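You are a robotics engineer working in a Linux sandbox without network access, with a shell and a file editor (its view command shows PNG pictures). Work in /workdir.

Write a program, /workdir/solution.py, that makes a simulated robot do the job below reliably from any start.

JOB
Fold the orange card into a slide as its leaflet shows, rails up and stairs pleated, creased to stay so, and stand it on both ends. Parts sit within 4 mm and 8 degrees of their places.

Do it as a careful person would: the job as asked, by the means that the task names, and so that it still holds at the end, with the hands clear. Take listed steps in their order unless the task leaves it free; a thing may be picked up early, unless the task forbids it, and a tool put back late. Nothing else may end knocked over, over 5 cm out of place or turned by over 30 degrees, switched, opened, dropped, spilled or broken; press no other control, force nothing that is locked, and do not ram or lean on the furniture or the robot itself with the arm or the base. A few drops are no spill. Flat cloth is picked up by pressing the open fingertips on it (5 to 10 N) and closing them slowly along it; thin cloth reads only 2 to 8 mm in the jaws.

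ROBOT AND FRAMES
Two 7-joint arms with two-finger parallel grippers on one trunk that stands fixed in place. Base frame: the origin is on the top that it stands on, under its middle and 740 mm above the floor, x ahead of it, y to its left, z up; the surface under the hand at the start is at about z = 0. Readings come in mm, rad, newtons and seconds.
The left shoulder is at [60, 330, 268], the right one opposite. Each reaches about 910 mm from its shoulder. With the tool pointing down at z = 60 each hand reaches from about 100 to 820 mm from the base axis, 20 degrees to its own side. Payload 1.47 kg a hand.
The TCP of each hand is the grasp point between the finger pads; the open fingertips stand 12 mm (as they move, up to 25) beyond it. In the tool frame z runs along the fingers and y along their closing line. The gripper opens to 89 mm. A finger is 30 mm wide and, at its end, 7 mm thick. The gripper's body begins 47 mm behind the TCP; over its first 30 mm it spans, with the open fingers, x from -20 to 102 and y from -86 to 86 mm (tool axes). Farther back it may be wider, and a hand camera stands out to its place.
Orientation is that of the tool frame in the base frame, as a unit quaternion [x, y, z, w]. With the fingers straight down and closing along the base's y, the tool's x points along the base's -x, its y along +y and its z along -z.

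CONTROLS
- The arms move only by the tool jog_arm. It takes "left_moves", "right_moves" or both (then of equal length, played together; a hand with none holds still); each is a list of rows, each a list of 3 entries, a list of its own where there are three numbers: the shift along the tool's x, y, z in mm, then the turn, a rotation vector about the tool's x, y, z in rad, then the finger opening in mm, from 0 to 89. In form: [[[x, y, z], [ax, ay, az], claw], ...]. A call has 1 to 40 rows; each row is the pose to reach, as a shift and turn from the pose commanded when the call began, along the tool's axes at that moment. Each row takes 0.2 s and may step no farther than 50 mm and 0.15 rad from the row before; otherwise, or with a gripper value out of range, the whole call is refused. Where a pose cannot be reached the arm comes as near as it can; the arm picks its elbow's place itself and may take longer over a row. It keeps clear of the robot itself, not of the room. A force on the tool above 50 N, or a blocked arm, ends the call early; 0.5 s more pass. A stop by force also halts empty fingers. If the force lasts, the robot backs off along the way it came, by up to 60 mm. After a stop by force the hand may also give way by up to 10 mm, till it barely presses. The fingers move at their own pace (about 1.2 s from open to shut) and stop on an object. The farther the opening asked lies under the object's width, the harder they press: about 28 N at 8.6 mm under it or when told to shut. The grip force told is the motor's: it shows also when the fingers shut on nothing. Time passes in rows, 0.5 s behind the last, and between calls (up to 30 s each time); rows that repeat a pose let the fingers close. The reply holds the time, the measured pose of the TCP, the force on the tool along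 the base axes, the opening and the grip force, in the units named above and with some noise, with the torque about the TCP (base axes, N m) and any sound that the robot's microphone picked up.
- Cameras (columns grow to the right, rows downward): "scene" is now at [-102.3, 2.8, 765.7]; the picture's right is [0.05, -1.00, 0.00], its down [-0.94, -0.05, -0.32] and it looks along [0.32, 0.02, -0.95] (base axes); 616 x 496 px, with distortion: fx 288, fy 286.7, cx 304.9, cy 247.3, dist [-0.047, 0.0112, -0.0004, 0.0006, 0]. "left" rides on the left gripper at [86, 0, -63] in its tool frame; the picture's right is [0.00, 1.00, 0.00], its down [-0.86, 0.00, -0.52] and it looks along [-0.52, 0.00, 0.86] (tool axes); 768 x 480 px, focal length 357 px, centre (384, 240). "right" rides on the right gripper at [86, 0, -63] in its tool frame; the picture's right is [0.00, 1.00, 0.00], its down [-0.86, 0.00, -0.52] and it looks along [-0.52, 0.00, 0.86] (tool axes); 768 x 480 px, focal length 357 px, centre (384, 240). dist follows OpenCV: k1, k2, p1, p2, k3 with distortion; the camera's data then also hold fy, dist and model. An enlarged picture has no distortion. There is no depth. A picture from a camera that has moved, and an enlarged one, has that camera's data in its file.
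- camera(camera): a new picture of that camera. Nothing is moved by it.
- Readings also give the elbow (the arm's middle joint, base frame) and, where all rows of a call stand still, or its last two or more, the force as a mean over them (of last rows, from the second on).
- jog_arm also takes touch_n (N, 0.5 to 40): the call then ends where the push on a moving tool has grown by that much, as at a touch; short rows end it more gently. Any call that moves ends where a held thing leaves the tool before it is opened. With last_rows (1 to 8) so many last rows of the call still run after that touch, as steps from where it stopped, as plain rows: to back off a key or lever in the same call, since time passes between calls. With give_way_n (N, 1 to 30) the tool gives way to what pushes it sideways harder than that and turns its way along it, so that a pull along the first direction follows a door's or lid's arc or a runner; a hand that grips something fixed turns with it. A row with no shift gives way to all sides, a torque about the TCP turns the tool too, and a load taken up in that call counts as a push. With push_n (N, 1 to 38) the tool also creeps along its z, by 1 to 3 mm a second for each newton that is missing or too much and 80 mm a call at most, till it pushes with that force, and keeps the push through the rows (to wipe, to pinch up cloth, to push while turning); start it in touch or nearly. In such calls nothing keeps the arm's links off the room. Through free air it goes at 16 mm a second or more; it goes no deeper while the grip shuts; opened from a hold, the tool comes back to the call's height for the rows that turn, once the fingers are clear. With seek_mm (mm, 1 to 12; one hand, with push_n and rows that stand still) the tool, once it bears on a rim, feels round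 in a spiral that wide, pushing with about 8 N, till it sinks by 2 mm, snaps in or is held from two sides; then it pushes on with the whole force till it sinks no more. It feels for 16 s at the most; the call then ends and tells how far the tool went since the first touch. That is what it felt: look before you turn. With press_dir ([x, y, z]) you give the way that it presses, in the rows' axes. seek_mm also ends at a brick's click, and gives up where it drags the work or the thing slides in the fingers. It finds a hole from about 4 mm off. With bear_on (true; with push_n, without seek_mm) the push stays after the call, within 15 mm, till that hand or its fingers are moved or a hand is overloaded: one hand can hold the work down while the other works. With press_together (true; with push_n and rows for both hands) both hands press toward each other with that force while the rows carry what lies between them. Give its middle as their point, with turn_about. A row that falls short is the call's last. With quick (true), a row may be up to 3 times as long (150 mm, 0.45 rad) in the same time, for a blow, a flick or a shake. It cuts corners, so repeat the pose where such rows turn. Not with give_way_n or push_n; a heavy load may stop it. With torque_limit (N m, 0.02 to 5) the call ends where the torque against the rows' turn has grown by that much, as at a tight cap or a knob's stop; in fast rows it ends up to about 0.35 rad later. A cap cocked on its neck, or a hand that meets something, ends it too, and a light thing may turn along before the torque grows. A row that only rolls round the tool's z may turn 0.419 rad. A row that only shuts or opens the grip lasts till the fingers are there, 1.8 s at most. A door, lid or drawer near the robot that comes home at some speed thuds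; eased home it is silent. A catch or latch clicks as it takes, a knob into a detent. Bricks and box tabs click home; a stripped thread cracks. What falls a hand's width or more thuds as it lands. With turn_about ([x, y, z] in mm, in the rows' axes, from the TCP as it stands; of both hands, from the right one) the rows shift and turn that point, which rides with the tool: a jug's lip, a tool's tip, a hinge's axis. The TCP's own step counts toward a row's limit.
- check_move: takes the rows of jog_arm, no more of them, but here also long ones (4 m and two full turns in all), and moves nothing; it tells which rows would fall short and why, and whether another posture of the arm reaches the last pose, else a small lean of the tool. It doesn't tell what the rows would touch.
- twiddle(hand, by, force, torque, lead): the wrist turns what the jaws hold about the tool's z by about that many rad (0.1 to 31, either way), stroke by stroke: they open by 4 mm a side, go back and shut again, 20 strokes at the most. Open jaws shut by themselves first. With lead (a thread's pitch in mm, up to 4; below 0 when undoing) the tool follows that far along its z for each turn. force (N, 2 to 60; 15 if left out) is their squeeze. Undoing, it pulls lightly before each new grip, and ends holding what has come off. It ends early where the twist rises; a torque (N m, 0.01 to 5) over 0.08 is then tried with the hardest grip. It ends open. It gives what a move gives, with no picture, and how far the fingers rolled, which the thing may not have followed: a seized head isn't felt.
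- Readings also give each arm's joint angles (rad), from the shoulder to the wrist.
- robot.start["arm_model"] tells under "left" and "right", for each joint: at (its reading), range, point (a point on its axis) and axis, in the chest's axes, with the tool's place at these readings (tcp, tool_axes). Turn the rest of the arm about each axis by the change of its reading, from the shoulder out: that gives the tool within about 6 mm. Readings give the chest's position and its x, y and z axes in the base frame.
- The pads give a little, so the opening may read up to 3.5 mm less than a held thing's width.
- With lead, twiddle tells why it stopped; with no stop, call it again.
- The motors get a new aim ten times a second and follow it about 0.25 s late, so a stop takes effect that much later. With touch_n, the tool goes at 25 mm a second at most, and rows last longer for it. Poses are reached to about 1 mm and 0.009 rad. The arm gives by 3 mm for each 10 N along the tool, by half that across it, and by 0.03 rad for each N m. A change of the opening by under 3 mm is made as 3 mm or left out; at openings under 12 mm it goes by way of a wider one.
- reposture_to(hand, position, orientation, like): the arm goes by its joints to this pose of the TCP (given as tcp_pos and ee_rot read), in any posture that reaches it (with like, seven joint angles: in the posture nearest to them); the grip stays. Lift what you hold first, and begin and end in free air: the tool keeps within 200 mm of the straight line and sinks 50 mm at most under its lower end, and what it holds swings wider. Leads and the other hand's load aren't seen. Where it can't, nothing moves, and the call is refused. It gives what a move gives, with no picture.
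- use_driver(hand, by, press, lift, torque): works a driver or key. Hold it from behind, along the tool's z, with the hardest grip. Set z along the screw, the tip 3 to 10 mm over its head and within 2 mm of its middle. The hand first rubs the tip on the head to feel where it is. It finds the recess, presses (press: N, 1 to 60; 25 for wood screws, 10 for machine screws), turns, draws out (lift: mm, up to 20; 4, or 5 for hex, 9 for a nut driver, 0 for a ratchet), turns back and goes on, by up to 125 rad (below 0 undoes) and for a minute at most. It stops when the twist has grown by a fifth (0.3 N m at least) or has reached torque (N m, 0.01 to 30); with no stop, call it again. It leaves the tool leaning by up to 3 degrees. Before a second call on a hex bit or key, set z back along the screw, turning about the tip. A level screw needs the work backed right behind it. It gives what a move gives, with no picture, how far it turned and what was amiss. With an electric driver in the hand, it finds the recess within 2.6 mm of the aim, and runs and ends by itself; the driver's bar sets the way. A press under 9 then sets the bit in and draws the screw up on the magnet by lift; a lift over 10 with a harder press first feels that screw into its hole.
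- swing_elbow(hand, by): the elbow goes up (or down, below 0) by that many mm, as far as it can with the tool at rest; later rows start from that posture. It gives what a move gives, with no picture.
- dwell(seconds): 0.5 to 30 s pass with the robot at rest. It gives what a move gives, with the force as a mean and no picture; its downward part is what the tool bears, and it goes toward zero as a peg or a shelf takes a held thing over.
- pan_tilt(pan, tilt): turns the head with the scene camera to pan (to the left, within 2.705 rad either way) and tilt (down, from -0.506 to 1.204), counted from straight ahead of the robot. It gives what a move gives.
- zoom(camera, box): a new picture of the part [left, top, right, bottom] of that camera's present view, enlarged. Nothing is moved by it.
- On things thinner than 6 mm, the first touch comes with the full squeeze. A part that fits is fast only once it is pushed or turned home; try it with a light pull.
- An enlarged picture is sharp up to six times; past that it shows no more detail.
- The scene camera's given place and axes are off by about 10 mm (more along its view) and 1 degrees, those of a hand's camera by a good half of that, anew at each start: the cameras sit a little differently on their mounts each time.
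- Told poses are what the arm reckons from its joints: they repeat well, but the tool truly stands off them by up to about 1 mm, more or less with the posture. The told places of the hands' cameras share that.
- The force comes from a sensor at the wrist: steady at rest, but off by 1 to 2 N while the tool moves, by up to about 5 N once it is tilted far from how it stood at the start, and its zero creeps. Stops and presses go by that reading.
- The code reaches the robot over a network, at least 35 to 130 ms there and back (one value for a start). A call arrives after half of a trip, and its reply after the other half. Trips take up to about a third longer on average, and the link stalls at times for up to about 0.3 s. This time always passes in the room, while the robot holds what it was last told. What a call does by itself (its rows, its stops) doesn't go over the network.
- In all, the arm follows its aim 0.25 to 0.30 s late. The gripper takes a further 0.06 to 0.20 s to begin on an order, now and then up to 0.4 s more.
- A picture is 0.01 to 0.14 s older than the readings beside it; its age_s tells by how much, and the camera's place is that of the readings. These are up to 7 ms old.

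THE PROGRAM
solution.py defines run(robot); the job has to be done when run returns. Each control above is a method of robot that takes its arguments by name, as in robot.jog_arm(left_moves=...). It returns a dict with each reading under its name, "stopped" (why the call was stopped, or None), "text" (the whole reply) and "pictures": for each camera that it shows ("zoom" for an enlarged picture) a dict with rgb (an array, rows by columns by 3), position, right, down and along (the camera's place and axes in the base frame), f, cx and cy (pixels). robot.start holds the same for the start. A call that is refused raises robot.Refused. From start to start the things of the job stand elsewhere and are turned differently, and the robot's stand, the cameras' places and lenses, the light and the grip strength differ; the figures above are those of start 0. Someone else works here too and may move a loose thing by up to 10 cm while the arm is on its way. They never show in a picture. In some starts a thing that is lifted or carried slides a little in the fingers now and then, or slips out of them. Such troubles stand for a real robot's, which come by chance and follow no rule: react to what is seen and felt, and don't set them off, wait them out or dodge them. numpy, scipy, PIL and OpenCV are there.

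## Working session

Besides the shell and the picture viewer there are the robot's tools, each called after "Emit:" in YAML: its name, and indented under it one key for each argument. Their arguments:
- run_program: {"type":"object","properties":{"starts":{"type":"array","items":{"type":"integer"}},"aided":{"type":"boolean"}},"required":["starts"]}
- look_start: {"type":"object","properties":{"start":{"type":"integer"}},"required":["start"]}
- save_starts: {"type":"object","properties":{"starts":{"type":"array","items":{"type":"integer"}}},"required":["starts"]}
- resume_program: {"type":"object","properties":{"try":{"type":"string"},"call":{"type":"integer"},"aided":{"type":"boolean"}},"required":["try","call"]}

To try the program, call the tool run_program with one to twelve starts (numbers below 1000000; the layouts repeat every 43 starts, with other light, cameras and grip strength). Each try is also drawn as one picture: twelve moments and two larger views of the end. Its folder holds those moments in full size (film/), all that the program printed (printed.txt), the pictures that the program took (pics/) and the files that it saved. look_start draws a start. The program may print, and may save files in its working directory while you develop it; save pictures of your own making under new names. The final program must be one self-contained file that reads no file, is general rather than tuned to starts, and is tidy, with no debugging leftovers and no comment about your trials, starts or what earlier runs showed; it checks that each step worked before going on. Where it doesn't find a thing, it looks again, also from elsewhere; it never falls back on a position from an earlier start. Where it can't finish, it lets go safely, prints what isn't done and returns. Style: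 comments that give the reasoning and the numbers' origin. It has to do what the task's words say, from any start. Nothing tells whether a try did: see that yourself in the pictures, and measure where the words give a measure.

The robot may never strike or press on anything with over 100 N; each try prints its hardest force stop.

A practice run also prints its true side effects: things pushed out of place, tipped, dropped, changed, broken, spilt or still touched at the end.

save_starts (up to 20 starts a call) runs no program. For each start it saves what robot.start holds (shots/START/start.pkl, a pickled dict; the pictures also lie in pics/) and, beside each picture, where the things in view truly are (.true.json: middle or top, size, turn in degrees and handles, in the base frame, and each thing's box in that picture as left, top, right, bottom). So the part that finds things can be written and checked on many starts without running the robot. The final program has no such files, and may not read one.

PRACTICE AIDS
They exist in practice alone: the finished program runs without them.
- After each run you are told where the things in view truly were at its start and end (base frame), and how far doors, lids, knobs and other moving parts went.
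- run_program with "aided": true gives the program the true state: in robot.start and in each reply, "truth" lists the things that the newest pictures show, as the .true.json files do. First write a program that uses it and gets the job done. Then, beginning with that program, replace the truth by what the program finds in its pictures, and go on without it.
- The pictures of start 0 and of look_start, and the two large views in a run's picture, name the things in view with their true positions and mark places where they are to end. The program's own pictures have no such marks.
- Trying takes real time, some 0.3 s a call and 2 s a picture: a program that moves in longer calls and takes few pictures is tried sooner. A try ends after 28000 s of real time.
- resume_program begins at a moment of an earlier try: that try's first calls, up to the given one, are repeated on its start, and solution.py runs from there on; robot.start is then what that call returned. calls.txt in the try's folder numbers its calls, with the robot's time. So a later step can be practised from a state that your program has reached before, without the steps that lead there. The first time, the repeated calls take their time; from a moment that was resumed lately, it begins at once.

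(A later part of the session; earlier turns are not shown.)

```bash
cd /workdir; cat src/e_view.py src/f_rig.py
```

```text
# ----------------------------------------------------------------------------------------------- seeing

def warmth(rgb):
    """Red over blue, which shadow does not change. By the lamp it is 0.4 to 0.75 for the table's wood; floor,
    leaflet and robot lie 0.45 under that, and the card 0.8 over it."""
    return np.log((rgb[..., 0] + 6.) / (rgb[..., 2] + 6.))


def wood_warmth(rgb):
    counts, edges = np.histogram(warmth(rgb), 30, (.34, .94))
    return edges[ndimage.uniform_filter1d(counts, 3, mode='constant').argmax()] + .01


class Camera:
    """How a camera truly sits on its mount, as far as the pictures so far tell."""

    def __init__(self, mm, degrees):
        self.offset = np.zeros(6)
        self.cover = np.diag(np.repeat([mm, np.radians(degrees)], 3) ** 2)


class View:
    """One picture without distortion, with the balls that may hide things in it and the hands' poses."""

    def __init__(self, picture, camera, balls, hands, wood):
        self.camera, self.balls, self.hands = camera, balls, hands
        self.told = pose(np.c_[picture['right'], picture['down'], picture['along']], picture['position'])
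        self.focal = np.array([picture['f'], picture.get('fy') or picture['f']])
        self.centre = np.array([picture['cx'], picture['cy']]) - .5
        rgb = picture['rgb']
        if picture.get('dist') is not None:
            matrix = np.vstack([np.c_[np.diag(self.focal), self.centre], Z])
            rgb = cv2.undistort(rgb, matrix, np.array(picture['dist'], float))
        self.rgb = cv2.GaussianBlur(rgb.astype(np.float32), (0, 0), .7)
        self.excess = warmth(self.rgb) - wood
        self.orange = np.clip((self.excess - .25) / .3, 0, 1)

    @property
    def frame(self):
        return self.told @ twist(self.camera.offset)

    def pixels(self, local):
        """Where points given in the camera's own frame show."""
        return self.centre + self.focal * local[..., :2] / np.maximum(local[..., 2:], 1e-3)

    def project(self, points):
        return self.pixels(apply(inv(self.frame), points))

    def inside(self, pixels, border=2):
        return ((pixels > border) & (pixels < np.array(self.excess.shape[::-1]) - 1 - border)).all(-1)

    def hidden(self, points, slack):
        """Whether a ball of the robot, grown by slack, stands between the camera and each point."""
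        eye = self.frame[:3, 3]
        offsets, radii = self.balls[:, :3] - eye, self.balls[:, 3] + slack
        far = np.linalg.norm(points - eye, axis=-1, keepdims=True)
        along, squares = (points - eye) / far @ offsets.T, (offsets ** 2).sum(-1)
        housing = squares < (radii + 10) ** 2
        return (~housing & (along > 0) & (along < far + radii / 2) & (squares - along ** 2 < radii ** 2)).any(-1)

    @staticmethod
    def sample(image, pixels):
        pixels = np.clip(pixels, -10, 10000).astype(np.float32)
        return cv2.remap(image, pixels[..., 0], pixels[..., 1], cv2.INTER_LINEAR, borderMode=cv2.BORDER_REPLICATE)

    def from_above(self):
        """Which cells of the table's plane look like wood, and which orange."""
        pixels = self.project(GRID)
        excess = np.where(self.inside(pixels, 4), self.sample(self.excess, pixels), -1)
        return (excess > -.2) & (excess < .4), excess >= .4


def flat_outline(frame):
    """The cells that the flat card covers."""
    mask = np.zeros(GRID.shape[:2], np.uint8)
    for corners in PANELS:
        cv2.fillConvexPoly(mask, np.int32(16 * cell_of(apply(frame, corners))[:, ::-1]), 1, shift=4)
    return mask > 0


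def find_flat_card(view):
    """Slides the flat card's outline over the table at every heading. Gives the best pose and its score (up to 1).

    Orange inside and wood around count for it, and the reverse against it; what is hidden does not count."""
    wood, orange = view.from_above()
    signed = orange.astype(np.float32) - wood
    middle, half = np.round(cell_of(np.zeros(3))).astype(int), 50
    best = (-1., None)
    for yaw in np.radians(np.arange(0, 360, 3)):
        frame = turn(Z, yaw) @ shift(-CUTS[-1] / 2, 0, THICK / 2)
        inner = flat_outline(frame)[middle[0] - half:middle[0] + half + 1, middle[1] - half:middle[1] + half + 1]
        ring = ndimage.binary_dilation(inner, iterations=4) & ~inner
        score = cv2.filter2D(signed, -1, np.float32(inner / inner.sum() - ring / ring.sum()) / 2)
        cell = np.unravel_index(score.argmax(), score.shape)
        best = max(best, (score[cell], shift(*GRID[cell]) @ frame), key=lambda entry: entry[0])
    return best[1], best[0]


RIM = rim_points(5.)
PRISMS = np.array([np.vstack([corners + Z * THICK / 2, corners - Z * THICK / 2]) for corners in PANELS])


def outline_points(view, panels):
    """The points of the card's rims that make its outline in the view; panels are poses in the camera's frame.

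    Gives their panels, their places on the flat card, and the outline's outward direction in the picture."""
    panel, place, along, _ = RIM

    def local(points):
        return apply(panels[panel], points[:, None])[:, 0]

    tangent = view.pixels(local(place + along)) - view.pixels(local(place))
    normal = unit(tangent[:, ::-1] * (1, -1) + 1e-9)
    # Either side of a rim may be outline, and then it is the edge of that face which lies farther out.
    outer = np.sign(((view.pixels(local(place + Z)) - view.pixels(local(place))) * normal).sum(-1))[:, None] * Z * THICK / 2
    ahead = local(place)[:, 2] > 25
    panel, place, normal = np.tile(panel, 2), np.vstack([place + outer, place - outer]), np.vstack([normal, -normal])
    pixels = view.pixels(local(place))
    drawn = np.zeros(view.excess.shape, np.uint8)
    for corners in apply(panels, PRISMS):
        hull = cv2.convexHull(np.int32(8 * np.clip(view.pixels(corners), -20000, 20000)))
        cv2.fillConvexPoly(drawn, hull, 1, shift=3)
    keep = np.tile(ahead, 2) & view.inside(pixels, 4)
    keep &= ~view.sample(drawn, pixels[:, None] + normal[:, None] * np.array([[2.], [5.]])).any(1)
    keep &= ~view.hidden(apply(view.frame, local(place)), 2.)
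    return panel[keep], place[keep], normal[keep]


def find_edges(view, pixels, normal, reach):
    """How far along each normal, within its reach (in pixels), orange ends, and how clearly it does."""
    steps = reach[:, None] * np.linspace(-1.5, 1.5, 49)
    orange = view.sample(view.orange, pixels[:, None] + steps[..., None] * normal[:, None])
    drop = ndimage.correlate1d(orange, np.repeat([1, 0, -1], [7, 1, 7]) / 7, axis=1, mode='nearest')
    best = (drop * np.exp(-np.linspace(-1.5, 1.5, 49) ** 2 / 2))[:, 8:-8].argmax(1) + 8
    rows = np.arange(len(best))
    found = steps[rows, best]
    # Warmth is no linear measure in a blurred edge. The share of the card's colour in 6 pixels across it is.
    for _ in range(2):
        across = found[:, None] + np.linspace(-3, 3, 13)
        rgb = view.sample(view.rgb, pixels[:, None] + across[..., None] * normal[:, None])
        contrast = rgb[:, 0] - rgb[:, -1]
        share = ((rgb - rgb[:, -1:]) * contrast[:, None]).sum(-1) / ((contrast ** 2).sum(-1, keepdims=True) + 1)
        found = found + np.clip(6 * (share[:, 1:] + share[:, :-1]).mean(1) / 2 - 3, -1.5, 1.5)
    return found, np.clip(2 * drop[rows, best] - .4, 0, 1)


class Card:
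    """The card as it is believed to be. frame is the pose of the anchor panel, in the holder's tool frame if any."""

    def __init__(self, frame, folds=FLAT, anchor=CHUTE, holder=None):
        self.frame, self.folds, self.anchor, self.holder = frame, np.array(folds, float), anchor, holder
        self.match, self.doubt = 0., np.full(14, np.inf)

    def panels(self):
        """The panels' poses in the room, as the holder stands now."""
        return (self.holder.at if self.holder else np.eye(4)) @ self.frame @ panel_frames(self.folds, self.anchor)

    def fitted(self, views, sway, bend=0., reach=12.):
        """Fits the card's outline to the views, along with the errors of their cameras' mounts.

        sway (a shift and a turn in the card's axes) and bend (the folds) tell how far off it may be, and reach
        how far in mm its edges are looked for. The result's match is the share of the outline that was found and its
        doubt what is left of sway and bend. learn() keeps what was found out about the cameras."""
        cameras = list(dict.fromkeys(view.camera for view in views))
        slots = {camera: slice(14 + 6 * i, 20 + 6 * i) for i, camera in enumerate(cameras)}
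        root = block_diag(np.diag(np.r_[sway, bend * np.ones(8)]), *[np.linalg.cholesky(c.cover) for c in cameras])
        pivot = shift(*PANELS[self.anchor].mean(0))

        def card_at(x):
            change = root @ x
            return Card(self.frame @ pivot @ twist(change[:6]) @ inv(pivot), self.folds + change[6:14], self.anchor, self.holder)

        def panels_at(x):
            card, change = card_at(x), root @ x
            panels = card.frame @ panel_frames(card.folds, card.anchor)
            return [inv(view.frame @ twist(change[slots[view.camera]])) @ view.hands.get(self.holder, np.eye(4)) @ panels
                    for view in views]

        x, unknown = np.zeros(len(root)), np.flatnonzero(np.diag(root))
        for mm in list(np.geomspace(reach, 1.5, 8)) + [1.5]:
            base, nudged = panels_at(x), [panels_at(x + 1e-3 * np.eye(len(x))[i]) for i in unknown]
            parts = []
            for k, view in enumerate(views):
                panel, place, normal = outline_points(view, base[k])
                if not len(panel):
                    continue
                local = apply(np.array([base[k]] + [panels[k] for panels in nudged])[:, panel], place[:, None])[:, :, 0]
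                pixels = view.pixels(local)
                span = np.maximum(3, mm * view.focal[0] / local[0, :, 2])
                found, clear = find_edges(view, pixels[0], normal, span)
                # Neighbours err alike, so a point counts as if it were 1 pixel and 0.6 mm off.
                noise = np.hypot(1, .6 * view.focal[0] / local[0, :, 2])
                parts.append((((pixels[1:] - pixels[0]) * normal).sum(-1).T * 1e3, found, clear, span, noise))
            if not parts:
                return card_at(x)
            rates, found, clear, span, noise = (np.concatenate(column) for column in zip(*parts))
            step = np.zeros(len(unknown))
            for _ in range(4):
                weight = clear / noise ** 2 / (1 + ((found - rates @ step) / (span / 3)) ** 2)
                stiff = rates.T @ (weight[:, None] * rates) + np.eye(len(unknown))
                step = np.linalg.solve(stiff, rates.T @ (weight * found) - x[unknown])
            x[unknown] += step

        card, cover = card_at(x), root[:, unknown] @ np.linalg.inv(stiff) @ root[:, unknown].T
        card.match = np.mean((clear > .3) & (abs(found - rates @ step) < 1.5 * noise))
        card.doubt = np.sqrt(np.diag(cover)[:14])
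        card.mounts = [(camera, camera.offset + (root @ x)[slot], cover[slot, slot]) for camera, slot in slots.items()]
        return card

    def learn(self):
        # The arms' told poses are off by up to 1 mm, by posture, so the mounts are never taken as better known.
        for camera, offset, cover in self.mounts:
            camera.offset, camera.cover = offset, cover + Camera(.5, .1).cover
        return self


# ----------------------------------------------------------------------------------------------- moving

MARGIN = 12.            # the least clearance of a planned way; it covers the cameras' error


class Hand:
    def __init__(self, start, side):
        self.side, self.sign, self.arm = side, 1 if side == 'left' else -1, Arm(start, side)
        self.studied = False                # whether its camera's error has been measured

    def read(self, reply):
        key = self.side + '_'
        self.at = pose(Rotation.from_quat(reply[key + 'ee_rot']).as_matrix(), reply[key + 'tcp_pos'])
        self.q = np.array(reply[key + 'joint angles'])
        self.force = np.array(reply[key + 'ft_force'])
        self.opening = reply[key + 'finger_gap']

    def balls(self):
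        return np.column_stack(self.arm.balls(self.q, hand_balls(self.opening)))


class Rig:
    """The robot's controls in terms of poses, with ways that keep clear of the room."""

    def __init__(self, robot):
        self.robot, self.room, self.card = robot, None, None
        self.hands = [Hand(robot.start, side) for side in SIDES]
        # The errors of the cameras' told places are those of the robot's description.
        self.cameras = {'scene': Camera(12, 1.), 'left': Camera(6, .6), 'right': Camera(6, .6)}
        self.wood = wood_warmth(robot.start['pictures']['scene']['rgb'])
        self.random = np.random.default_rng(0)
        self.note(robot.start)
        for hand in self.hands:
            hand.aim, hand.gap = hand.at, min(89., hand.opening)

    def other(self, hand):
        return self.hands[hand is self.hands[0]]

    def load(self, holder):
        """Balls of the card if that hand holds it, in its tool's frame; with None, if it is on the table."""
        if not self.card or self.card.holder is not holder:
            return np.zeros((0, 4))
        return moved(self.card.frame, card_balls(self.card.folds, self.card.anchor))

    def note(self, reply):
        for hand in self.hands:
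            hand.read(reply)
            if reply.get('stopped'):        # after a stop both arms go on from where they are
                hand.aim = hand.at
        return (reply.get('stopped') or '').split('\n')[0]

    def play(self, hand, poses, gap=None, **options):
        """Plays one row a pose. Gives why it was stopped, or ''."""
        hand.gap = hand.gap if gap is None else float(gap)
        for first in range(0, len(poses), 40):
            batch = poses[first:first + 40]
            steps = [inv(hand.aim) @ goal for goal in batch]
            rows = [[step[:3, 3].tolist(), rotvec(step).tolist(), hand.gap] for step in steps]
            hand.aim = batch[-1]
            stopped = self.note(self.robot.jog_arm(**{hand.side + '_moves': rows}, **options))
            if stopped:
                return stopped
        return ''

    def go(self, hand, *poses, mm=30., rad=.12, gap=None):
        """Goes straight through the poses and makes sure that the hand got there."""
        stopped = self.play(hand, route([hand.aim, *poses], mm, rad) + [poses[-1]], gap)
        far, wide = apart(hand.at, poses[-1])
        if stopped or far > 5 or wide > .05:
            hand.aim = hand.at
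            raise Trouble(f'the {hand.side} hand did not get through: {stopped or f"{far:.0f} mm, {wide:.2f} rad short"}')

    def follow(self, hand, poses):
        """Plays the poses against whatever the card sets against them."""
        stopped = self.play(hand, poses + poses[-1:])
        if stopped:
            raise Trouble(f'the {hand.side} hand was stopped: {stopped}')

    def grip(self, hand, gap):
        # A row that only works the fingers lasts till they are there; the second lets them settle.
        self.play(hand, [hand.aim] * 2, gap)

    def pinch(self, hand):
        self.grip(hand, 0)
        return self.holds(hand)

    @staticmethod
    def holds(hand):
        """The opening reads 2 mm on the card and 0 on nothing."""
        return 1 < hand.opening < 4

    def wait(self, seconds):
        self.note(self.robot.dwell(seconds=seconds))

    def settle(self):
        """With both hands free of each other, takes their measured poses as the base of the next rows."""
        self.wait(.5)
        for hand in self.hands:
            hand.aim = hand.at

    def view(self, name):
        picture = self.robot.camera(camera=name)['pictures'][name]
        balls = np.vstack([STAND_BALLS] + [hand.balls() for hand in self.hands])
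        return View(picture, self.cameras[name], balls, {hand: hand.at for hand in self.hands}, self.wood)

    def clearance(self, hand, q, gap, working=False):
        """The least distance of arm, hand and load from room and robot in each posture of q.

        At work, the hand is meant to come close to the table, the card and the other hand."""
        own = hand_balls(gap)
        centres, radii = hand.arm.balls(q, np.vstack([own, self.load(hand)]))
        links, mate = len(LINK_BALLS), self.other(hand)
        solid = np.r_[UPPER_ARM:links, links + FINGER_BALLS:links + len(own)] if working else np.r_[UPPER_ARM:len(radii)]
        others = mate.balls()[:links] if working else np.vstack([mate.balls(), moved(mate.at, self.load(mate)), self.load(None)])
        return np.min([(self.room.to_things(centres[..., SHOULDER:, :]) - radii[SHOULDER:]).min(-1),
                       (self.room.to_table(centres[..., solid, :]) - radii[solid]).min(-1),
                       ball_gaps(centres[..., WRIST:, :], radii[WRIST:], centres[..., :UPPER_ARM, :], radii[:UPPER_ARM]),
                       ball_gaps(centres, radii, others[:, :3], others[:, 3])], 0)

    def postures(self, hand, poses, gap, seeds=40):
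        """Postures at the first pose from which the hand can jog through the rest, as (worth, posture), best first."""
        arm = hand.arm
        q = np.vstack([hand.q, self.random.uniform(.8 * arm.low, .8 * arm.high, (seeds, 7))])
        q, miss = arm.solve(poses[0], q, 30)
        q = q[miss < .5]
        if not len(q):
            return []
        ways, room = arm.track(q, [poses[0]] + route(poses, 40, .15))
        ways, room = ways[:, room > 0], room[room > 0]
        if not len(room):
            return []
        clear = self.clearance(hand, ways, gap, working=True).min(0)
        # Clearance counts up to 40 mm and the joints' room up to 0.3 rad; beyond that, a near posture is better.
        worth = np.minimum(clear, 40) + 60 * np.minimum(room, .3) - 1.5 * abs(ways[0] - hand.q).sum(-1)
        return [(worth[i], ways[0, i]) for i in np.argsort(-worth) if clear[i] > MARGIN / 2]

    def joint_way(self, hand, goal):
        """Postures that lead to goal on straight lines of the joints, clear of everything."""
        arm = hand.arm
        ends = self.clearance(hand, np.array([hand.q, goal]), hand.gap)
        needed = min(2 * MARGIN, ends.min() - 3)

        def free(a, b):
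            a, b = np.broadcast_arrays(a, b)
            good = np.ones(len(a), bool)
            # A coarse pass weeds out most ways cheaply; the fine one looks every 0.05 rad.
            for count in (8, int(abs(b - a).max() / .05) + 2):
                if good.any():
                    q = a[good] + np.linspace(0, 1, count)[:, None, None] * (b - a)[good]
                    good[good] = self.clearance(hand, q, hand.gap).min(0) > needed
            return good

        start, goal = hand.q[None], goal[None]
        if free(start, goal)[0]:
            return [goal[0]]
        for spread in (.4, .8, 1.2, 1.8):
            share = self.random.uniform(0, 1, (200, 1))
            via = start + share * (goal - start) + self.random.normal(0, spread, (200, 7))
            via = np.clip(via, arm.low + .2, arm.high - .2)
            outward, inward = via[free(start, via)], via[free(via, goal)]
            pairs = np.array(list(itertools.product(outward[:40], inward[:40]))).reshape(-1, 2, 7)
            length = (np.linalg.norm(pairs[:, 0] - start, axis=1) + np.linalg.norm(pairs[:, 1] - pairs[:, 0], axis=1)
                      + np.linalg.norm(goal - pairs[:, 1], axis=1))
            pairs = pairs[np.argsort(length)[:150]]
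            for a, b in pairs[free(pairs[:, 0], pairs[:, 1])] if len(pairs) else []:
                return [a, b, goal[0]]
        return None

    def travel(self, hand, goals):
        """Takes the arm by its joints to the first of the postures to which there is a way."""
        for goal in goals:
            way = self.joint_way(hand, goal)
            if way is None:
                continue
            try:
                for a, b in zip([hand.q] + way, way):
                    # In pieces of 0.9 rad the tool keeps near a straight line, as reposture_to demands.
                    for q in np.linspace(a, b, int(np.ceil(abs(b - a).max() / .9 - .01)) + 1)[1:]:
                        self.repose(hand, q)
                return
            except self.robot.Refused:
                continue
        raise Trouble(f'the {hand.side} arm finds no clear way')

    def repose(self, hand, q):
        goal = hand.arm.tool(q)
        stopped = self.note(self.robot.reposture_to(
            hand=hand.side, position=goal[:3, 3].tolist(), like=q.tolist(),
            orientation=Rotation.from_matrix(goal[:3, :3]).as_quat().tolist()))
        if stopped:
            raise Trouble(f'the {hand.side} arm was stopped on its way: {stopped}')
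        hand.aim = goal

    def reach(self, hand, poses, gap):
        """Brings the hand to the first pose, in a posture from which it can jog through the rest."""
        if gap != hand.gap:
            self.grip(hand, gap)
        options = self.postures(hand, poses, gap, seeds=120)
        self.travel(hand, [q for _, q in options[:6]])
        self.go(hand, poses[0])

    def park(self, hand):
        """Upper arm upright, hand hanging 360 mm out and 430 mm up: clear of the table and of the head's view."""
        outward = np.radians([40, 20, 65, 0, -20])
        q = np.tile([0, -.3, 0, 1.7, 0, 1.74, np.clip(hand.q[6], -2.5, 2.5)], (len(outward), 1))
        q[:, 0] = hand.sign * outward * hand.arm.axes[0, 2]
        clear = self.clearance(hand, q, hand.gap)
        self.travel(hand, q[np.argsort(-np.minimum(clear, 50), kind='stable')])
```

```bash
cd /workdir; cat src/g_plan.py src/h_fetch.py
```

```text
# ------------------------------------------------------------------------------- planning on the table

STRADDLE = 171.         # here the 30 mm fingers, astride the strip, touch the rails' ends
LANDING = 180.          # they come down 9 mm short of them
WIDE, SNUG = 58., 51.5  # openings round the 48 mm strip: to come down, and to steer it without squeezing it
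BITE = 22.              # how deep the chute's foot is pinched
JAWS = 20.              # the opening for that
OVERHANG = 22.          # how far the finger under it is to clear the table's edge
FLAT_RIM = rim_points(28.)[1]
FLAT_RIM = FLAT_RIM[(abs(FLAT_RIM[:, 1]) > HALF + 1) | (FLAT_RIM[:, 0] < 1)
                    | (FLAT_RIM[:, 0] > CUTS[1]) & (abs(FLAT_RIM[:, 1]) > HALF - 1) | (FLAT_RIM[:, 0] > CUTS[-1] - 1)]


def astride(x, facing, height=0., gap=SNUG):
    """The tool in the flat card's frame, fingers on both sides of the strip, their tips so high over the table."""
    return shift(x) @ fingers_at(Z * (height - THICK / 2), -Z, facing * X, gap)


def foot_pinch(facing, depth=BITE):
    """The tool in the card's frame, pinching the chute's foot by its faces."""
    return fingers_at(X * depth, X, facing * Y)


def pinch_way(frame, facing):
    return [frame @ foot_pinch(facing, -60), frame @ foot_pinch(facing), shift(z=50) @ frame @ foot_pinch(facing)]


def evolve(worth, low, high, random):
    """Looks for the parameters between low and high of the greatest worth, by breeding from the best of many."""
    trials = random.uniform(low, high, (1500, len(low)))
    for spread in np.geomspace(.15, .01, 9):
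        trials = trials[np.argsort(-worth(trials))[:30]]
        offspring = np.repeat(trials, 10, 0) + spread * np.subtract(high, low) * random.normal(size=(300, len(low)))
        trials = np.vstack([trials, np.clip(offspring, low, high)])
    return trials[worth(trials).argmax()]


def hand_room(room, tools, gap):
    """How clear the gripper is, in each of the poses, of things and of the table."""
    balls = hand_balls(gap)
    centres = apply(tools, balls[:, :3])
    return np.minimum((room.to_things(centres) - balls[:, 3]).min(-1),
                      (room.to_table(centres) - balls[:, 3])[..., FINGER_BALLS:].min(-1))


def stroke_worth(room, hand, frames, tools):
    """Judges strokes (trials, steps) in which the card takes frames and the hand tools; below 0 is no use."""
    card = room.to_things(apply(frames, FLAT_RIM)).min(-1)
    own = np.minimum(hand_room(room, tools, SNUG), hand_room(room, tools[:, :1], WIDE) + 1000 * np.arange(tools.shape[1]))
    # Pointing down, a hand works between 220 and 680 mm from its own base.
    radius = np.linalg.norm(tools[..., :2, 3] - hand.arm.points[0, :2], axis=-1)
    own = np.minimum(own, MARGIN + np.minimum(radius - 220, 680 - radius))
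    # The card may start out closer to something than the margin. Its middle has to stay well over the table.
    card_slack = card - np.minimum(card[:, :1] - 2, MARGIN)
    inland = -room.beyond_edge((frames @ shift(STRADDLE))[..., :3, 3]) - 45
    short = np.minimum(0, np.min([card_slack, own - MARGIN, inland], 0).min(-1))
    return (np.minimum(card, 40).mean(-1) + np.minimum(own, 30).mean(-1) + np.minimum(own, 30).min(-1)) / 3 + 50 * short


def pinch_worth(rig, frames):
    """Roughly how well some hand can get at the chute's foot; below 0 is no use."""
    clear = np.max([hand_room(rig.room, frames @ foot_pinch(facing), JAWS) for facing in (1, -1)], 0)
    wrist = (frames @ shift(-270))[:, :3, 3]
    far = np.array([np.linalg.norm(wrist - hand.arm.points[1], axis=-1) for hand in rig.hands])
    return np.minimum(clear - MARGIN, np.minimum(far - 330, 640 - far).max(0))


def choose_pinch(rig, frame):
    """The hand and the side for its camera with which the chute's foot is best pinched where it is, if any."""
    options = []
    for hand, facing in itertools.product(rig.hands, (1, -1)):
        way = pinch_way(frame, facing)
        if hand_room(rig.room, way[1], JAWS) > MARGIN / 2:
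            options += [(worth, hand, facing) for worth, _ in rig.postures(hand, way, JAWS)[:1]]
    return max(options, key=lambda option: option[0], default=None)


def overhang(room, frame):
    """By how much the finger under the chute's foot would clear the table's edge."""
    return room.beyond_edge(apply(frame, np.array([[BITE, 16, 0], [BITE, -16, 0]]))).min(-1)


class Stroke:
    """The card's frames along one stroke, and the place on it where the fingers are astride."""

    def __init__(self, hand, facing, place, frames):
        self.hand, self.facing, self.place, self.frames = hand, facing, place, frames

    def landing(self, height, frame=None):
        frame = self.frames[0] if frame is None else frame
        return frame @ astride(max(self.place, LANDING), self.facing, height, WIDE)

    def tools(self):
        return self.frames @ astride(self.place, self.facing)

    def way(self):
        return [self.landing(120), self.landing(0), *self.tools(), shift(z=120) @ self.tools()[-1]]


def plan_shove(rig, frame):
    """A stroke that shoves the card, chute first, till its foot juts over the table's open edge."""
    room, share = rig.room, np.linspace(0, 1, 16)[:, None, None]
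    start = np.r_[(frame @ shift(STRADDLE))[:2, 3], heading(frame)]
    inward = start[2] + wrap(np.arctan2(*-room.outward[1::-1]) - start[2])

    def frames_of(trials):
        """A trial is the place along the edge, the slant to it, and two bends of a cubic curve that leads there."""
        slant, yaw = trials[:, 1], inward + trials[:, 1]
        out = room.edge + BITE * np.cos(slant) + 16 * abs(np.sin(slant)) + OVERHANG
        foot = np.outer(out, room.outward) + np.outer(trials[:, 0], np.cross(Z, room.outward))
        goal = np.c_[foot[:, :2] + STRADDLE * np.c_[np.cos(yaw), np.sin(yaw)], yaw]
        way = start + share * (goal - start) + share * (1 - share) * ((1 - share) * trials[:, 2:5] + share * trials[:, 5:])
        return on_table(*way.T, THICK / 2) @ shift(-STRADDLE)

    options = []
    for hand, facing in itertools.product(rig.hands, (1, -1)):
        def worth(trials):
            frames = frames_of(trials)
            tools = frames @ astride(STRADDLE, facing)
            steps = np.diff(tools[..., :3, 3], axis=1)
            backward = np.maximum(0, (steps * frames[:, 1:, :3, 0]).sum(-1)).sum(-1)    # nothing would pull the card along
            tools[:, 0] = frame @ astride(LANDING, facing)
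            effort = np.linalg.norm(steps, axis=-1).sum(-1) / 100 + abs(wrap(np.diff(heading(frames)))).sum(-1)
            pinch = pinch_worth(rig, frames[:, -1])
            return (stroke_worth(room, hand, frames, tools) - effort - 5 * np.maximum(backward - 2, 0)
                    + np.minimum(pinch / 5, 4) + 50 * np.minimum(pinch, 0))

        limits = np.array([700, 1.] + [600, 600, 3] * 2)
        best = evolve(worth, -limits, limits, rig.random)[None]
        options.append((worth(best)[0], Stroke(hand, facing, STRADDLE, frames_of(best)[0])))
    for worth, stroke in sorted(options, key=lambda option: -option[0]):
        if worth > 0 and rig.postures(stroke.hand, stroke.way(), SNUG) and choose_pinch(rig, stroke.frames[-1]):
            return stroke
    return None


def plan_nudge(rig, frame):
    """A stroke, astride the stairs, that swings the card sideways till there is room for a hand at the platform."""
    share = np.linspace(0, 1, 9)

    def frames_of(trials):
        """A trial is the place of the fingers, how far they go across the strip, and how far they turn."""
        place, across, spin = trials.T[:, :, None]
        chord = across * share * np.sinc(spin * share / 2 / np.pi)
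        arc = on_table(-chord * np.sin(spin * share / 2), chord * np.cos(spin * share / 2), spin * share)
        return frame @ shift(place) @ arc @ shift(-place)

    options = []
    for hand, facing in itertools.product(rig.hands, (1, -1)):
        def worth(trials):
            frames = frames_of(trials)
            gained = np.max([hand_room(rig.room, frames[:, -1] @ astride(LANDING, side), WIDE) for side in (1, -1)], 0)
            return (stroke_worth(rig.room, hand, frames, frames @ astride(trials[:, :1], facing))
                    + np.minimum(gained, 35) - MARGIN - trials[:, 0] / 100 - abs(trials[:, 1]) / 50)

        best = evolve(worth, [LANDING + 5, -200, -1.], [CUTS[-1] - 18, 200, 1.], rig.random)[None]
        options.append((worth(best)[0], Stroke(hand, facing, best[0, 0], frames_of(best)[0])))
    usable = [stroke for worth, stroke in sorted(options, key=lambda option: -option[0])
              if worth > 0 and rig.postures(stroke.hand, stroke.way(), SNUG)]
    return next((stroke for stroke in usable if plan_shove(rig, stroke.frames[-1])), usable[0] if usable else None)


# ------------------------------------------------------------------------------------ fetching the card

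FOUND = .7              # a fit holds if so much of the card's visible outline is where it should be


def lying(mm):
    """How far off a card on the table may be, if its middle is known to so many mm."""
    return np.array([mm, mm, .3, .002, .002, mm / 200])


def shifted(a, b):
    """The farthest that an end of the card lies apart in two frames."""
    ends = np.outer([0, CUTS[-1]], X)
    return np.linalg.norm(apply(a, ends) - apply(b, ends), axis=-1).max()


def look_around(rig):
    views = []
    for pan in (1.4, -1.4, 0.):
        rig.note(rig.robot.pan_tilt(pan=pan, tilt=1.2))
        views.append(rig.view('scene'))
    return views


def locate(rig, views):
    """Searches the whole table for the flat card."""
    for view in views[::-1]:
        frame, score = find_flat_card(view)
        card = Card(frame).fitted(views, lying(12), reach=20)
        if score > .4 and card.match > FOUND:
            rig.card = card.learn()
            return
    raise Trouble('the flat card is not to be seen')


def survey(rig):
    """Maps the table and finds the card: first roughly, so as to move the arms out of the view, and then again."""
    for hand in rig.hands:
        if hand.at[2, 3] < HOVER:
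            rig.go(hand, at_height(hand.aim, HOVER + 20))
    first = look_around(rig)
    rig.room = Room(first)
    for hand in rig.hands:
        rig.park(hand)
    second = look_around(rig)
    locate(rig, second)
    rig.room = Room(first + second, flat_outline(rig.card.frame))


def relocate(rig):
    for hand in rig.hands:
        rig.park(hand)
    locate(rig, look_around(rig))


def still_there(rig, camera, mm):
    """Looks whether the card lies within so many mm of where it is believed to, and refines its place."""
    card = rig.card.fitted([rig.view(camera)], lying(mm / 2), reach=mm)
    if card.match < FOUND or shifted(card.frame, rig.card.frame) > 2 * mm:
        return False
    rig.card = card
    return True


def study(rig, hand):
    """Looks at the card from three sides with a hand's camera, which tells the card's place apart from the
    camera's error. The head watches that nobody moves the card meanwhile."""
    middle = (rig.card.frame @ shift(STRADDLE))[:3, 3]
    inland = np.arctan2(*-rig.room.outward[1::-1])
    views, taken = [rig.view('scene')], []
    for angle, far in itertools.product([0, .9, -.9, 1.8, -1.8, 2.7, -2.7], (230, 130)):
        spot = on_table(*middle[:2], inland + angle) @ fingers_at(X * far + Z * (HOVER + 20), -Z, X, 89)
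        if len(taken) < 3 and angle not in taken and rig.postures(hand, [spot], 89):
            rig.reach(hand, [spot], 89)
            views.append(rig.view(hand.side))
            taken.append(angle)
    rig.park(hand)
    views.append(rig.view('scene'))
    before, after = (rig.card.fitted([view], lying(5)) for view in (views[0], views[-1]))
    card = rig.card.fitted(views, lying(8), reach=20)
    if min(card.match, after.match) < FOUND or shifted(before.frame, after.frame) > 3:
        return False
    rig.card, hand.studied = card.learn(), True
    return True


def shove(rig, stroke):
    """Comes down astride the card and takes it through the stroke. Tells whether the card is in sight afterwards."""
    hand = stroke.hand
    rig.park(rig.other(hand))
    rig.reach(hand, stroke.way(), WIDE)
    # Someone may move the card while the arm is on its way, so the last look is from just above it.
    for height in (120, 25):
        rig.go(hand, stroke.landing(height, rig.card.frame))
        if not still_there(rig, hand.side, 10):
            rig.go(hand, stroke.landing(120))
            return False
    frame = rig.card.frame
    rig.go(hand, stroke.landing(5, frame), mm=8)
    if not rig.play(hand, route([hand.aim, stroke.landing(-4, frame)], mm=1), touch_n=2):
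        rig.go(hand, stroke.landing(120))
        raise Trouble('the fingers did not feel the table')
    # The fingers must stay within the card's thickness of the table, so they slide on it with a light push.
    level = shift(z=hand.at[2, 3] - stroke.landing(0, frame)[2, 3] + tip(SNUG) - tip(WIDE))
    rig.play(hand, [level @ frame @ astride(max(stroke.place, LANDING), stroke.facing)] * 3, SNUG)
    way = [hand.aim, level @ frame @ astride(stroke.place, stroke.facing), *(level @ stroke.tools()[1:])]
    stopped = rig.play(hand, route(way, mm=6, rad=.03), push_n=3)
    rig.settle()
    rig.play(hand, [shift(z=1) @ hand.aim] * 2, WIDE)
    rig.go(hand, shift(z=120) @ hand.aim)
    rig.card = Card(at_height(hand.aim @ inv(astride(stroke.place, stroke.facing)), THICK / 2))
    return not stopped and still_there(rig, hand.side, 20)


def take(rig, hand, facing):
    """Pinches the chute's foot where it juts over the edge, and lifts the card."""
    rig.park(rig.other(hand))
    rig.reach(hand, pinch_way(rig.card.frame, facing), JAWS)
    if not still_there(rig, 'scene', 6) or overhang(rig.room, rig.card.frame) < OVERHANG / 3:
        return False
    before, pinch, lifted = pinch_way(rig.card.frame, facing)
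    rig.go(hand, before)
    stopped = rig.play(hand, route([before, pinch], mm=5), touch_n=4)
    if not stopped and rig.pinch(hand):
        rig.card = Card(inv(foot_pinch(facing)), holder=hand)
        rig.go(hand, lifted, mm=10)
        return True
    rig.grip(hand, JAWS)
    rig.go(hand, before, mm=10)
    return False


def fetch(rig):
    """Shoves the card to the table's open edge and takes it there."""
    survey(rig)
    for _ in range(12):
        frame = rig.card.frame
        pinch = overhang(rig.room, frame) > OVERHANG / 2 and choose_pinch(rig, frame)
        if pinch:
            if take(rig, *pinch[1:]):
                return
            seen = False
        else:
            stroke = plan_shove(rig, frame) or plan_nudge(rig, frame)
            if not stroke:
                raise Trouble('there is no way to shove the card to the edge')
            seen = shove(rig, stroke) if stroke.hand.studied else study(rig, stroke.hand)
        if not seen:
            relocate(rig)
    raise Trouble('the card does not get to the edge')
```

```bash
cd /workdir; cat src/i_fold.py src/j_stand.py; cat dev/r1.py dev/r2.py dev/mk2.sh dev/log.sh
```

```text
# ---------------------------------------------------------------------------------------------- folding
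# A crease bent to q degrees and held there springs back to 0.6 (q - 10) + 6; it settles with a time constant of 4 s.
# Towards the printed face it goes as far as the fingers allow; the other way the card stops it at 140, which leaves 84.

HOLD = 12.
DEEP = 14.              # how deep the strip is pinched from its side
PLATFORM_GRIP = 176.5   # 1.5 mm clear of the platform's crease, which leaves 12.5 mm for folding the top riser
RAIL_GRIP = 40.         # close to the holding fingers, so that the card cannot twist between them
STOP = 5.               # the holding fingers sit so far off the middle; their edge then stops a rail at 148 degrees
# For each fold of the stairs: how far past the crease the fingers begin, and the stairs' folds that the hand goes
# through; the last of them is held. Finished creases are soft, so for the last two the pleats above are first
# gathered, which makes them firm. None leaves a fold as it is.
PLEATS = {1: (16, [(-141,)]),
          2: (19, [(None, 158)]),
          3: (16, [(None, None, -143)]),
          4: (19, [(-120, 120, -125, 0), (-140, 130, -100, 0), (-140, 130, -100, 155)]),
          5: (15, [(-130, 130, -130, 130, 0), (-140, 125, -140, 125, 0), (-140, 125, -140, 125, -147)])}
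EASED = np.array([-47., -88., 96., -88., 96., -88., 66., 66.])      # a little short of where the folds spring back to
# Where the card is folded, for the left hand as first hand: x, y, heading, z, and the roll towards the other hand.
# A search on the arms' model found these to leave both arms the most room; the later ones serve where a wall is near.
CHUTE_STAGES = [(330, -110, -.8, 530, .9), (370, 240, -.45, 530, .9), (230, 40, -.45, 600, .9), (230, 140, -.45, 530, .9)]
STAIRS_STAGES = [(240, 120, 0, 540, 0), (180, -100, 0, 540, 0), (240, 120, .45, 480, 0)]
# A fold is taken as made between these angles.
LEAST = np.array([34., 78., 86., 78., 86., 78., 85., 85.])


def side_pinch(x, side, depth=DEEP, height=0., gap=THICK):
    """The tool in the flat card's frame, coming from one side, its tips so deep inside the strip's edge."""
    return fingers_at(np.array([x, side * (HALF - depth), height]), -side * Y, X, gap)


def with_folds(folds, changes):
    return np.array([changes.get(i) if changes.get(i) is not None else fold for i, fold in enumerate(folds)])


def swing(base, anchor, panel, grip, stages):
    """The poses of a hand that grips a panel while the folds go through the stages, 5 degrees a step."""
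    poses = []
    for a, b in zip(stages, stages[1:]):
        count = int(np.ceil(max(abs(b - a).max(), abs((b - a).sum()), 1) / 5))
        poses += [base @ panel_frames(folds, anchor)[panel] @ grip for folds in np.linspace(a, b, count + 1)[1:]]
    return poses


def inspect(rig, views, mm=3., bend=4.):
    """Fits the held card to the views. Between the pads it can only have slid and turned in its own plane."""
    card = rig.card.fitted(views, [mm, mm, .5, .01, .01, mm / 100], bend, reach=4 * mm)
    if not rig.holds(card.holder) or card.match < FOUND:
        raise Trouble('the card is not as it should be in the hand')
    rig.card = card
    return card


def is_made(card, fold):
    return card.folds[fold] * np.sign(LEAFLET[fold]) >= LEAST[fold]


def best_stage(rig, first, stages, ways):
    """Of the stages, mirrored as need be, the one at which both hands can best go their ways."""
    def worth(stage):
        return min(max([w for w, _ in rig.postures(hand, way, JAWS, seeds=80)], default=-np.inf) for hand, way in ways(stage))

    stages = [on_table(x, first.sign * y, first.sign * yaw, z) @ turn(X, -first.sign * roll) for x, y, yaw, z, roll in stages]
    return max(stages, key=lambda stage: worth(stage) - 5 * (stage is not stages[0]))


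class Chute:
    """The work done while the first hand holds the chute's foot: it rolls the card about its length to offer it to the
    second hand, which comes from the side."""

    def __init__(self, rig):
        self.rig, self.holder = rig, rig.card.holder
        self.helper, self.side = rig.other(self.holder), -self.holder.sign
        self.facing, self.angle = np.sign(rig.card.frame[0, 1]), np.pi / 2
        self.stage = best_stage(rig, self.holder, CHUTE_STAGES, self.ways)
        for (hand, way), gap in zip(self.ways(self.stage), (0, JAWS)):
            rig.reach(hand, way, gap)
        # Views from three rolls of either hand tell the card's seat apart from the camera's error.
        views = [self.view(look, tilt) for look, tilt in ((-np.pi / 2, .6), (-np.pi / 2, 0), (0, -.6), (np.pi / 2, 0))]
        inspect(rig, views, 5., .5).learn()

    def ways(self, stage):
        """All that the two hands are going to do there, in outline."""
        self.stage, grip, holding = stage, foot_pinch(self.facing), []
        for rail, angles in ((-self.side, (.5, .75, 1)), (self.side, (.75, .5, .25, 0))):
            holding += [self.rolled(np.pi * a) @ grip for a in angles]
            bent = with_folds(FLAT, {RAIL_FOLD[rail]: 120})
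            holding += swing(self.rolled(np.pi * angles[-1]), RAIL_FOLD[rail] + 1, CHUTE, grip, [FLAT, bent, FLAT])[3::4]
        helping = [self.look_from(np.pi * a) for a in (-.5, 0, .5, 0)] + [stage @ side_pinch(RAIL_GRIP, self.side)]
        helping += swing(stage, CHUTE, PLATFORM, side_pinch(PLATFORM_GRIP, self.side), [FLAT, 2 * LEAFLET])[::4]
        return (self.holder, holding + [holding[-1] @ shift(z=-70)]), (self.helper, helping)

    def rolled(self, angle):
        """The card with its printed face up at 0, towards the helper at a quarter turn and down at half a turn."""
        return self.stage @ turn(X, -self.side * angle)

    def roll_to(self, angle):
        seat = inv(self.rig.card.frame)
        self.rig.go(self.holder, *[self.rolled(a) @ seat for a in np.linspace(self.angle, angle, 4)[1:]])
        self.angle = angle

    def look_from(self, angle):
        return self.rolled(np.pi / 2) @ shift(120) @ turn(Z, angle) @ fingers_at(X * 15 + Z * 115, -Z, X)

    def view(self, angle=np.pi / 2, tilt=0.):
        self.rig.go(self.helper, self.look_from(angle))
        self.roll_to(np.pi / 2 + tilt)
        return self.rig.view(self.helper.side)

    def offer(self, rail):
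        """Rolls the card till that rail is the helper's, and gives the card's frame."""
        self.roll_to(0 if rail == self.side else np.pi)
        return self.rig.card.panels()[CHUTE]

    def start_rail(self, rail):
        """The helper pinches the rail and the holder rolls the chute about the crease, as far as the finger between
        them allows. That breaks the crease, which is too stiff for a mere push."""
        rig, holder, helper, fold = self.rig, self.holder, self.helper, RAIL_FOLD[rail]
        frame = self.offer(rail)
        away, pinch = (frame @ side_pinch(RAIL_GRIP, rail, depth) for depth in (-70, -7))
        rig.go(helper, away, gap=JAWS)
        rig.go(helper, pinch, mm=12)
        if not rig.pinch(helper):
            rig.go(helper, away, gap=JAWS)
            raise Trouble('the fingers missed the rail')
        grip = shift(y=-rail * STOP) @ foot_pinch(self.facing)
        rig.grip(holder, 8)
        rig.go(holder, frame @ grip, mm=3)
        rig.card = Card(inv(grip), rig.card.folds, CHUTE, holder)
        if not rig.pinch(holder):
            raise Trouble('the fingers missed the chute')
        flat, bent, eased = (with_folds(rig.card.folds, {fold: angle}) for angle in (0, 118, EASED[fold]))
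        rig.follow(holder, swing(frame, fold + 1, CHUTE, grip, [flat, bent]))
        rig.wait(HOLD / 2)
        rig.follow(holder, swing(frame, fold + 1, CHUTE, grip, [bent, eased]))
        rig.card.folds = eased
        rig.grip(helper, 12)
        rig.go(helper, away, mm=12)
        rig.follow(holder, swing(frame, fold + 1, CHUTE, grip, [eased, flat]))

    def crease_rail(self, rail):
        """The helper's upper finger pushes the rail over while the lower one passes under the chute; then they
        squeeze the rail down on the holder's finger."""
        rig, helper, gap = self.rig, self.helper, 15.5
        frame = self.offer(rail)
        # The upper pad runs 9 mm over the chute, so that the rail's edge cannot slip under it and jam.
        away, near, over, level = (frame @ side_pinch(RAIL_GRIP, rail, depth, height - gap / 2, gap)
                                   for depth, height in ((-70, 9), (-12, 9), (13, 9), (13, 11)))
        rig.go(helper, away, gap=gap)
        rig.go(helper, near, mm=12)
        rig.follow(helper, route([near, over], mm=2))
        rig.play(helper, [level] * 3, 5)
        rig.wait(HOLD)
        rig.grip(helper, 44)
        rig.go(helper, away, mm=12)
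        rig.card.folds[RAIL_FOLD[rail]] = 89.

    def raise_rails(self):
        for rail in (-self.side, self.side):
            fold = RAIL_FOLD[rail]
            self.start_rail(rail)
            for _ in range(3):
                self.crease_rail(rail)
                # A rail's slant shows best against the background, from half sideways.
                views = [self.view(tilt=.8 * rail * self.side * way) for way in (-1, 1)]
                if is_made(inspect(self.rig, views, bend=self.loose_folds()), fold):
                    break
            else:
                raise Trouble('a rail does not stay up')

    def loose_folds(self):
        return np.where(abs(self.rig.card.folds) > 20, 8., .5)

    def bend_platform(self):
        """The helper pinches the platform, bends it down and keeps the card."""
        rig, holder, helper = self.rig, self.holder, self.helper
        frame, grip = self.offer(self.side), side_pinch(PLATFORM_GRIP, self.side)
        away = frame @ side_pinch(PLATFORM_GRIP, self.side, -70)
        rig.go(helper, away, gap=JAWS)
        rig.go(helper, frame @ grip, mm=12)
        if not rig.pinch(helper):
            rig.go(helper, away, gap=JAWS)
            raise Trouble('the fingers missed the platform')
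        flat, bent, eased = (with_folds(rig.card.folds, {0: angle}) for angle in (0, -77, EASED[0]))
        rig.follow(helper, swing(frame, CHUTE, PLATFORM, grip, [flat, bent]))
        rig.wait(HOLD)
        rig.follow(helper, swing(frame, CHUTE, PLATFORM, grip, [bent, eased]))
        rig.card = Card(inv(grip), with_folds(flat, {0: LEAFLET[0]}), PLATFORM, helper)
        rig.grip(holder, 12)
        rig.go(holder, holder.aim @ shift(z=-70), mm=10)


class Stairs:
    """The work done while the second hand holds the platform level; the first one faces it and pleats."""

    def __init__(self, rig):
        self.rig, self.holder = rig, rig.card.holder
        self.folder, self.side = rig.other(self.holder), -self.holder.sign
        rig.park(self.folder)
        ways = self.ways(best_stage(rig, self.folder, STAIRS_STAGES, self.ways))
        for (hand, way), gap in zip(ways, (0, 14)):
            rig.reach(hand, way, gap)
        self.look(5.)

    def ways(self, stage):
        """The folder needs a posture that serves for all five folds, which roll it by 250 degrees."""
        pleating = []
        for fold in PLEATS:
            before, _, folding, _, after = self.moves(stage, fold, with_folds(EASED, dict.fromkeys(range(fold, 6), 0)))
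            pleating += [before, *folding[::6], folding[-1], after]
        return (self.holder, [stage @ inv(self.rig.card.frame)]), (self.folder, pleating)

    def look(self, mm=2.):
        card = self.rig.card
        return inspect(self.rig, [self.rig.view(self.holder.side)], mm, np.where(abs(card.folds) > 20, 6., 1.) * (np.arange(8) < 6))

    def moves(self, base, fold, folds):
        """The folder's poses for one fold: before the card, pinching it, folding, easing, and before it again."""
        past, stages = PLEATS[fold]
        grip = side_pinch(CUTS[fold + 1] + past + 15, self.side)
        stages = [with_folds(folds, dict(enumerate(stage, 1))) for stage in stages]
        eased = np.where((np.arange(8) <= fold) & (stages[-1] != folds), EASED, folds)
        start, back = base @ panel_frames(folds, PLATFORM)[fold + 1] @ grip, shift(z=-45)
        easing = swing(base, PLATFORM, fold + 1, grip, [stages[-1], eased])
        return [start @ back, start, swing(base, PLATFORM, fold + 1, grip, [folds] + stages), easing, easing[-1] @ back]

    def pleat(self, fold):
        rig, folder, card = self.rig, self.folder, self.rig.card
        before, pinch, folding, easing, after = self.moves(card.panels()[PLATFORM], fold, card.folds)
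        rig.go(folder, before, gap=14)
        rig.go(folder, pinch, mm=12)
        if not rig.pinch(folder):
            rig.go(folder, before, gap=14)
            return
        rig.follow(folder, folding)
        rig.wait(HOLD)
        rig.follow(folder, easing)
        rig.grip(folder, 14)
        rig.go(folder, after, mm=10)
        card.folds[fold] = 91. if LEAFLET[fold] > 0 else -84.

    def pleat_all(self):
        for fold in PLEATS:
            for _ in range(3):
                self.pleat(fold)
                if is_made(self.look(), fold):
                    break
            else:
                raise Trouble(f'the {FOLD_NAMES[fold]} does not stay folded')
        self.rig.park(self.folder)


# --------------------------------------------------------------------------------------- standing it up

FEET = [0, 6], np.outer([0, CUTS[-1]], X)[:, None]      # the two ends: their panels and their places on the flat card


def feet_of(panels):
    return apply(panels[FEET[0]], FEET[1])[:, 0]


def standing(folds):
    """The platform's frame when the slide stands along x with the middle between its ends at the origin."""
    feet = feet_of(panel_frames(folds, PLATFORM))
    span = feet[1] - feet[0]
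    return turn(Y, np.arctan2(span[2], span[0])) @ shift(*-feet.mean(0))


def setting_way(tool):
    back = tool @ shift(z=-80)
    return [shift(z=150) @ tool, tool, back, shift(z=150) @ back]


def choose_spot(rig):
    """The holder's pose for standing the slide well inside the table and away from everything."""
    card, room = rig.card, rig.room
    frames = on_table(*rig.random.uniform([-500, -700, -np.pi], [700, 700, np.pi], (6000, 3)).T) @ standing(card.folds)
    tools = frames @ inv(card.frame)
    outline = apply(frames, card_balls(card.folds, PLATFORM)[:, :3])
    wrist = (tools @ shift(z=-270))[:, :3, 3]
    far = np.linalg.norm(wrist - card.holder.arm.points[1], axis=-1)
    space = np.min([room.to_things(outline).min(-1), -room.beyond_edge(outline).max(-1) - 40,
                    room.to_things(wrist) - 60, room.to_things((tools @ shift(z=-350))[:, :3, 3]) - 50,
                    hand_room(room, tools, JAWS) + 30, far - 330, 620 - far], 0)
    best = (-np.inf, None)
    for i in np.argsort(-np.minimum(space, 60) - rig.random.uniform(0, 15, len(space)))[:40]:
        if space[i] > 2 * MARGIN and best[0] < 35:
            options = [(worth, tools[i]) for worth, _ in rig.postures(card.holder, setting_way(tools[i]), JAWS)]
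            best = max([best] + options, key=lambda option: option[0])
    if best[1] is None:
        raise Trouble('there is no free spot for the slide')
    return best[1]


def stand(rig):
    """Sets the slide down without pressing on it, which would spread its ends and open the creases."""
    hand = rig.card.holder
    above, tool, back, away = setting_way(choose_spot(rig))
    rig.reach(hand, [above, tool, back, away], 0)
    rig.go(hand, shift(z=15) @ tool, mm=15)
    rig.go(hand, shift(z=2) @ tool, mm=2)
    rig.grip(hand, 24)
    rig.card = Card(tool @ rig.card.frame, rig.card.folds, PLATFORM)
    rig.go(hand, back, mm=6)
    rig.grip(hand, 89)
    card = rig.card.fitted([rig.view(hand.side)], [3, 3, 3, .03, .03, .03], np.where(np.arange(8) < 6, 4., 0), reach=15)
    rig.go(hand, away)
    rig.card = card
    rig.park(hand)
    panels = card.panels()
    if card.match < FOUND or abs(feet_of(panels)[:, 2]).max() > 6 or abs(panels[PLATFORM][2, 1]) > .1:
        raise Trouble('the slide does not stand on both ends')


@_guard
def run(robot):
    _T['ck']=1; rig=Rig(_Count(robot))
    fetch(rig)
    chute=Chute(rig); print([h.q for h in rig.hands],chute.stage[:3,3])
    chute.raise_rails(); chute.bend_platform()
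    st=Stairs(rig); print([h.q for h in rig.hands]); st.pleat_all()
@_guard
def run(robot):
    st,fold=_restore(robot,'044_start26/ck228.pkl'); rig=st.rig; _T['ck']=1
    w=_peek(rig,'right'); Rig.wait=lambda s,t: w(t)
    st.pleat(5); st.look(); rig.park(st.folder); stand(rig)
    rig.wait(20); rig.view('scene'); print([_T['truth'][n]['now'] for n in _NAMES])
#!/bin/bash
cd /workdir; cat src/[a-z]_*.py "$@" > solution.py; python3 -m py_compile solution.py && echo built $(wc -l < solution.py)
#!/bin/bash
# dev/log.sh [lines] [run]
d=${2:-$(ls -d /workdir/runs/* | tail -1)}; echo $d; cut -c1-170 $d/log.txt | tail -${1:-40}
```

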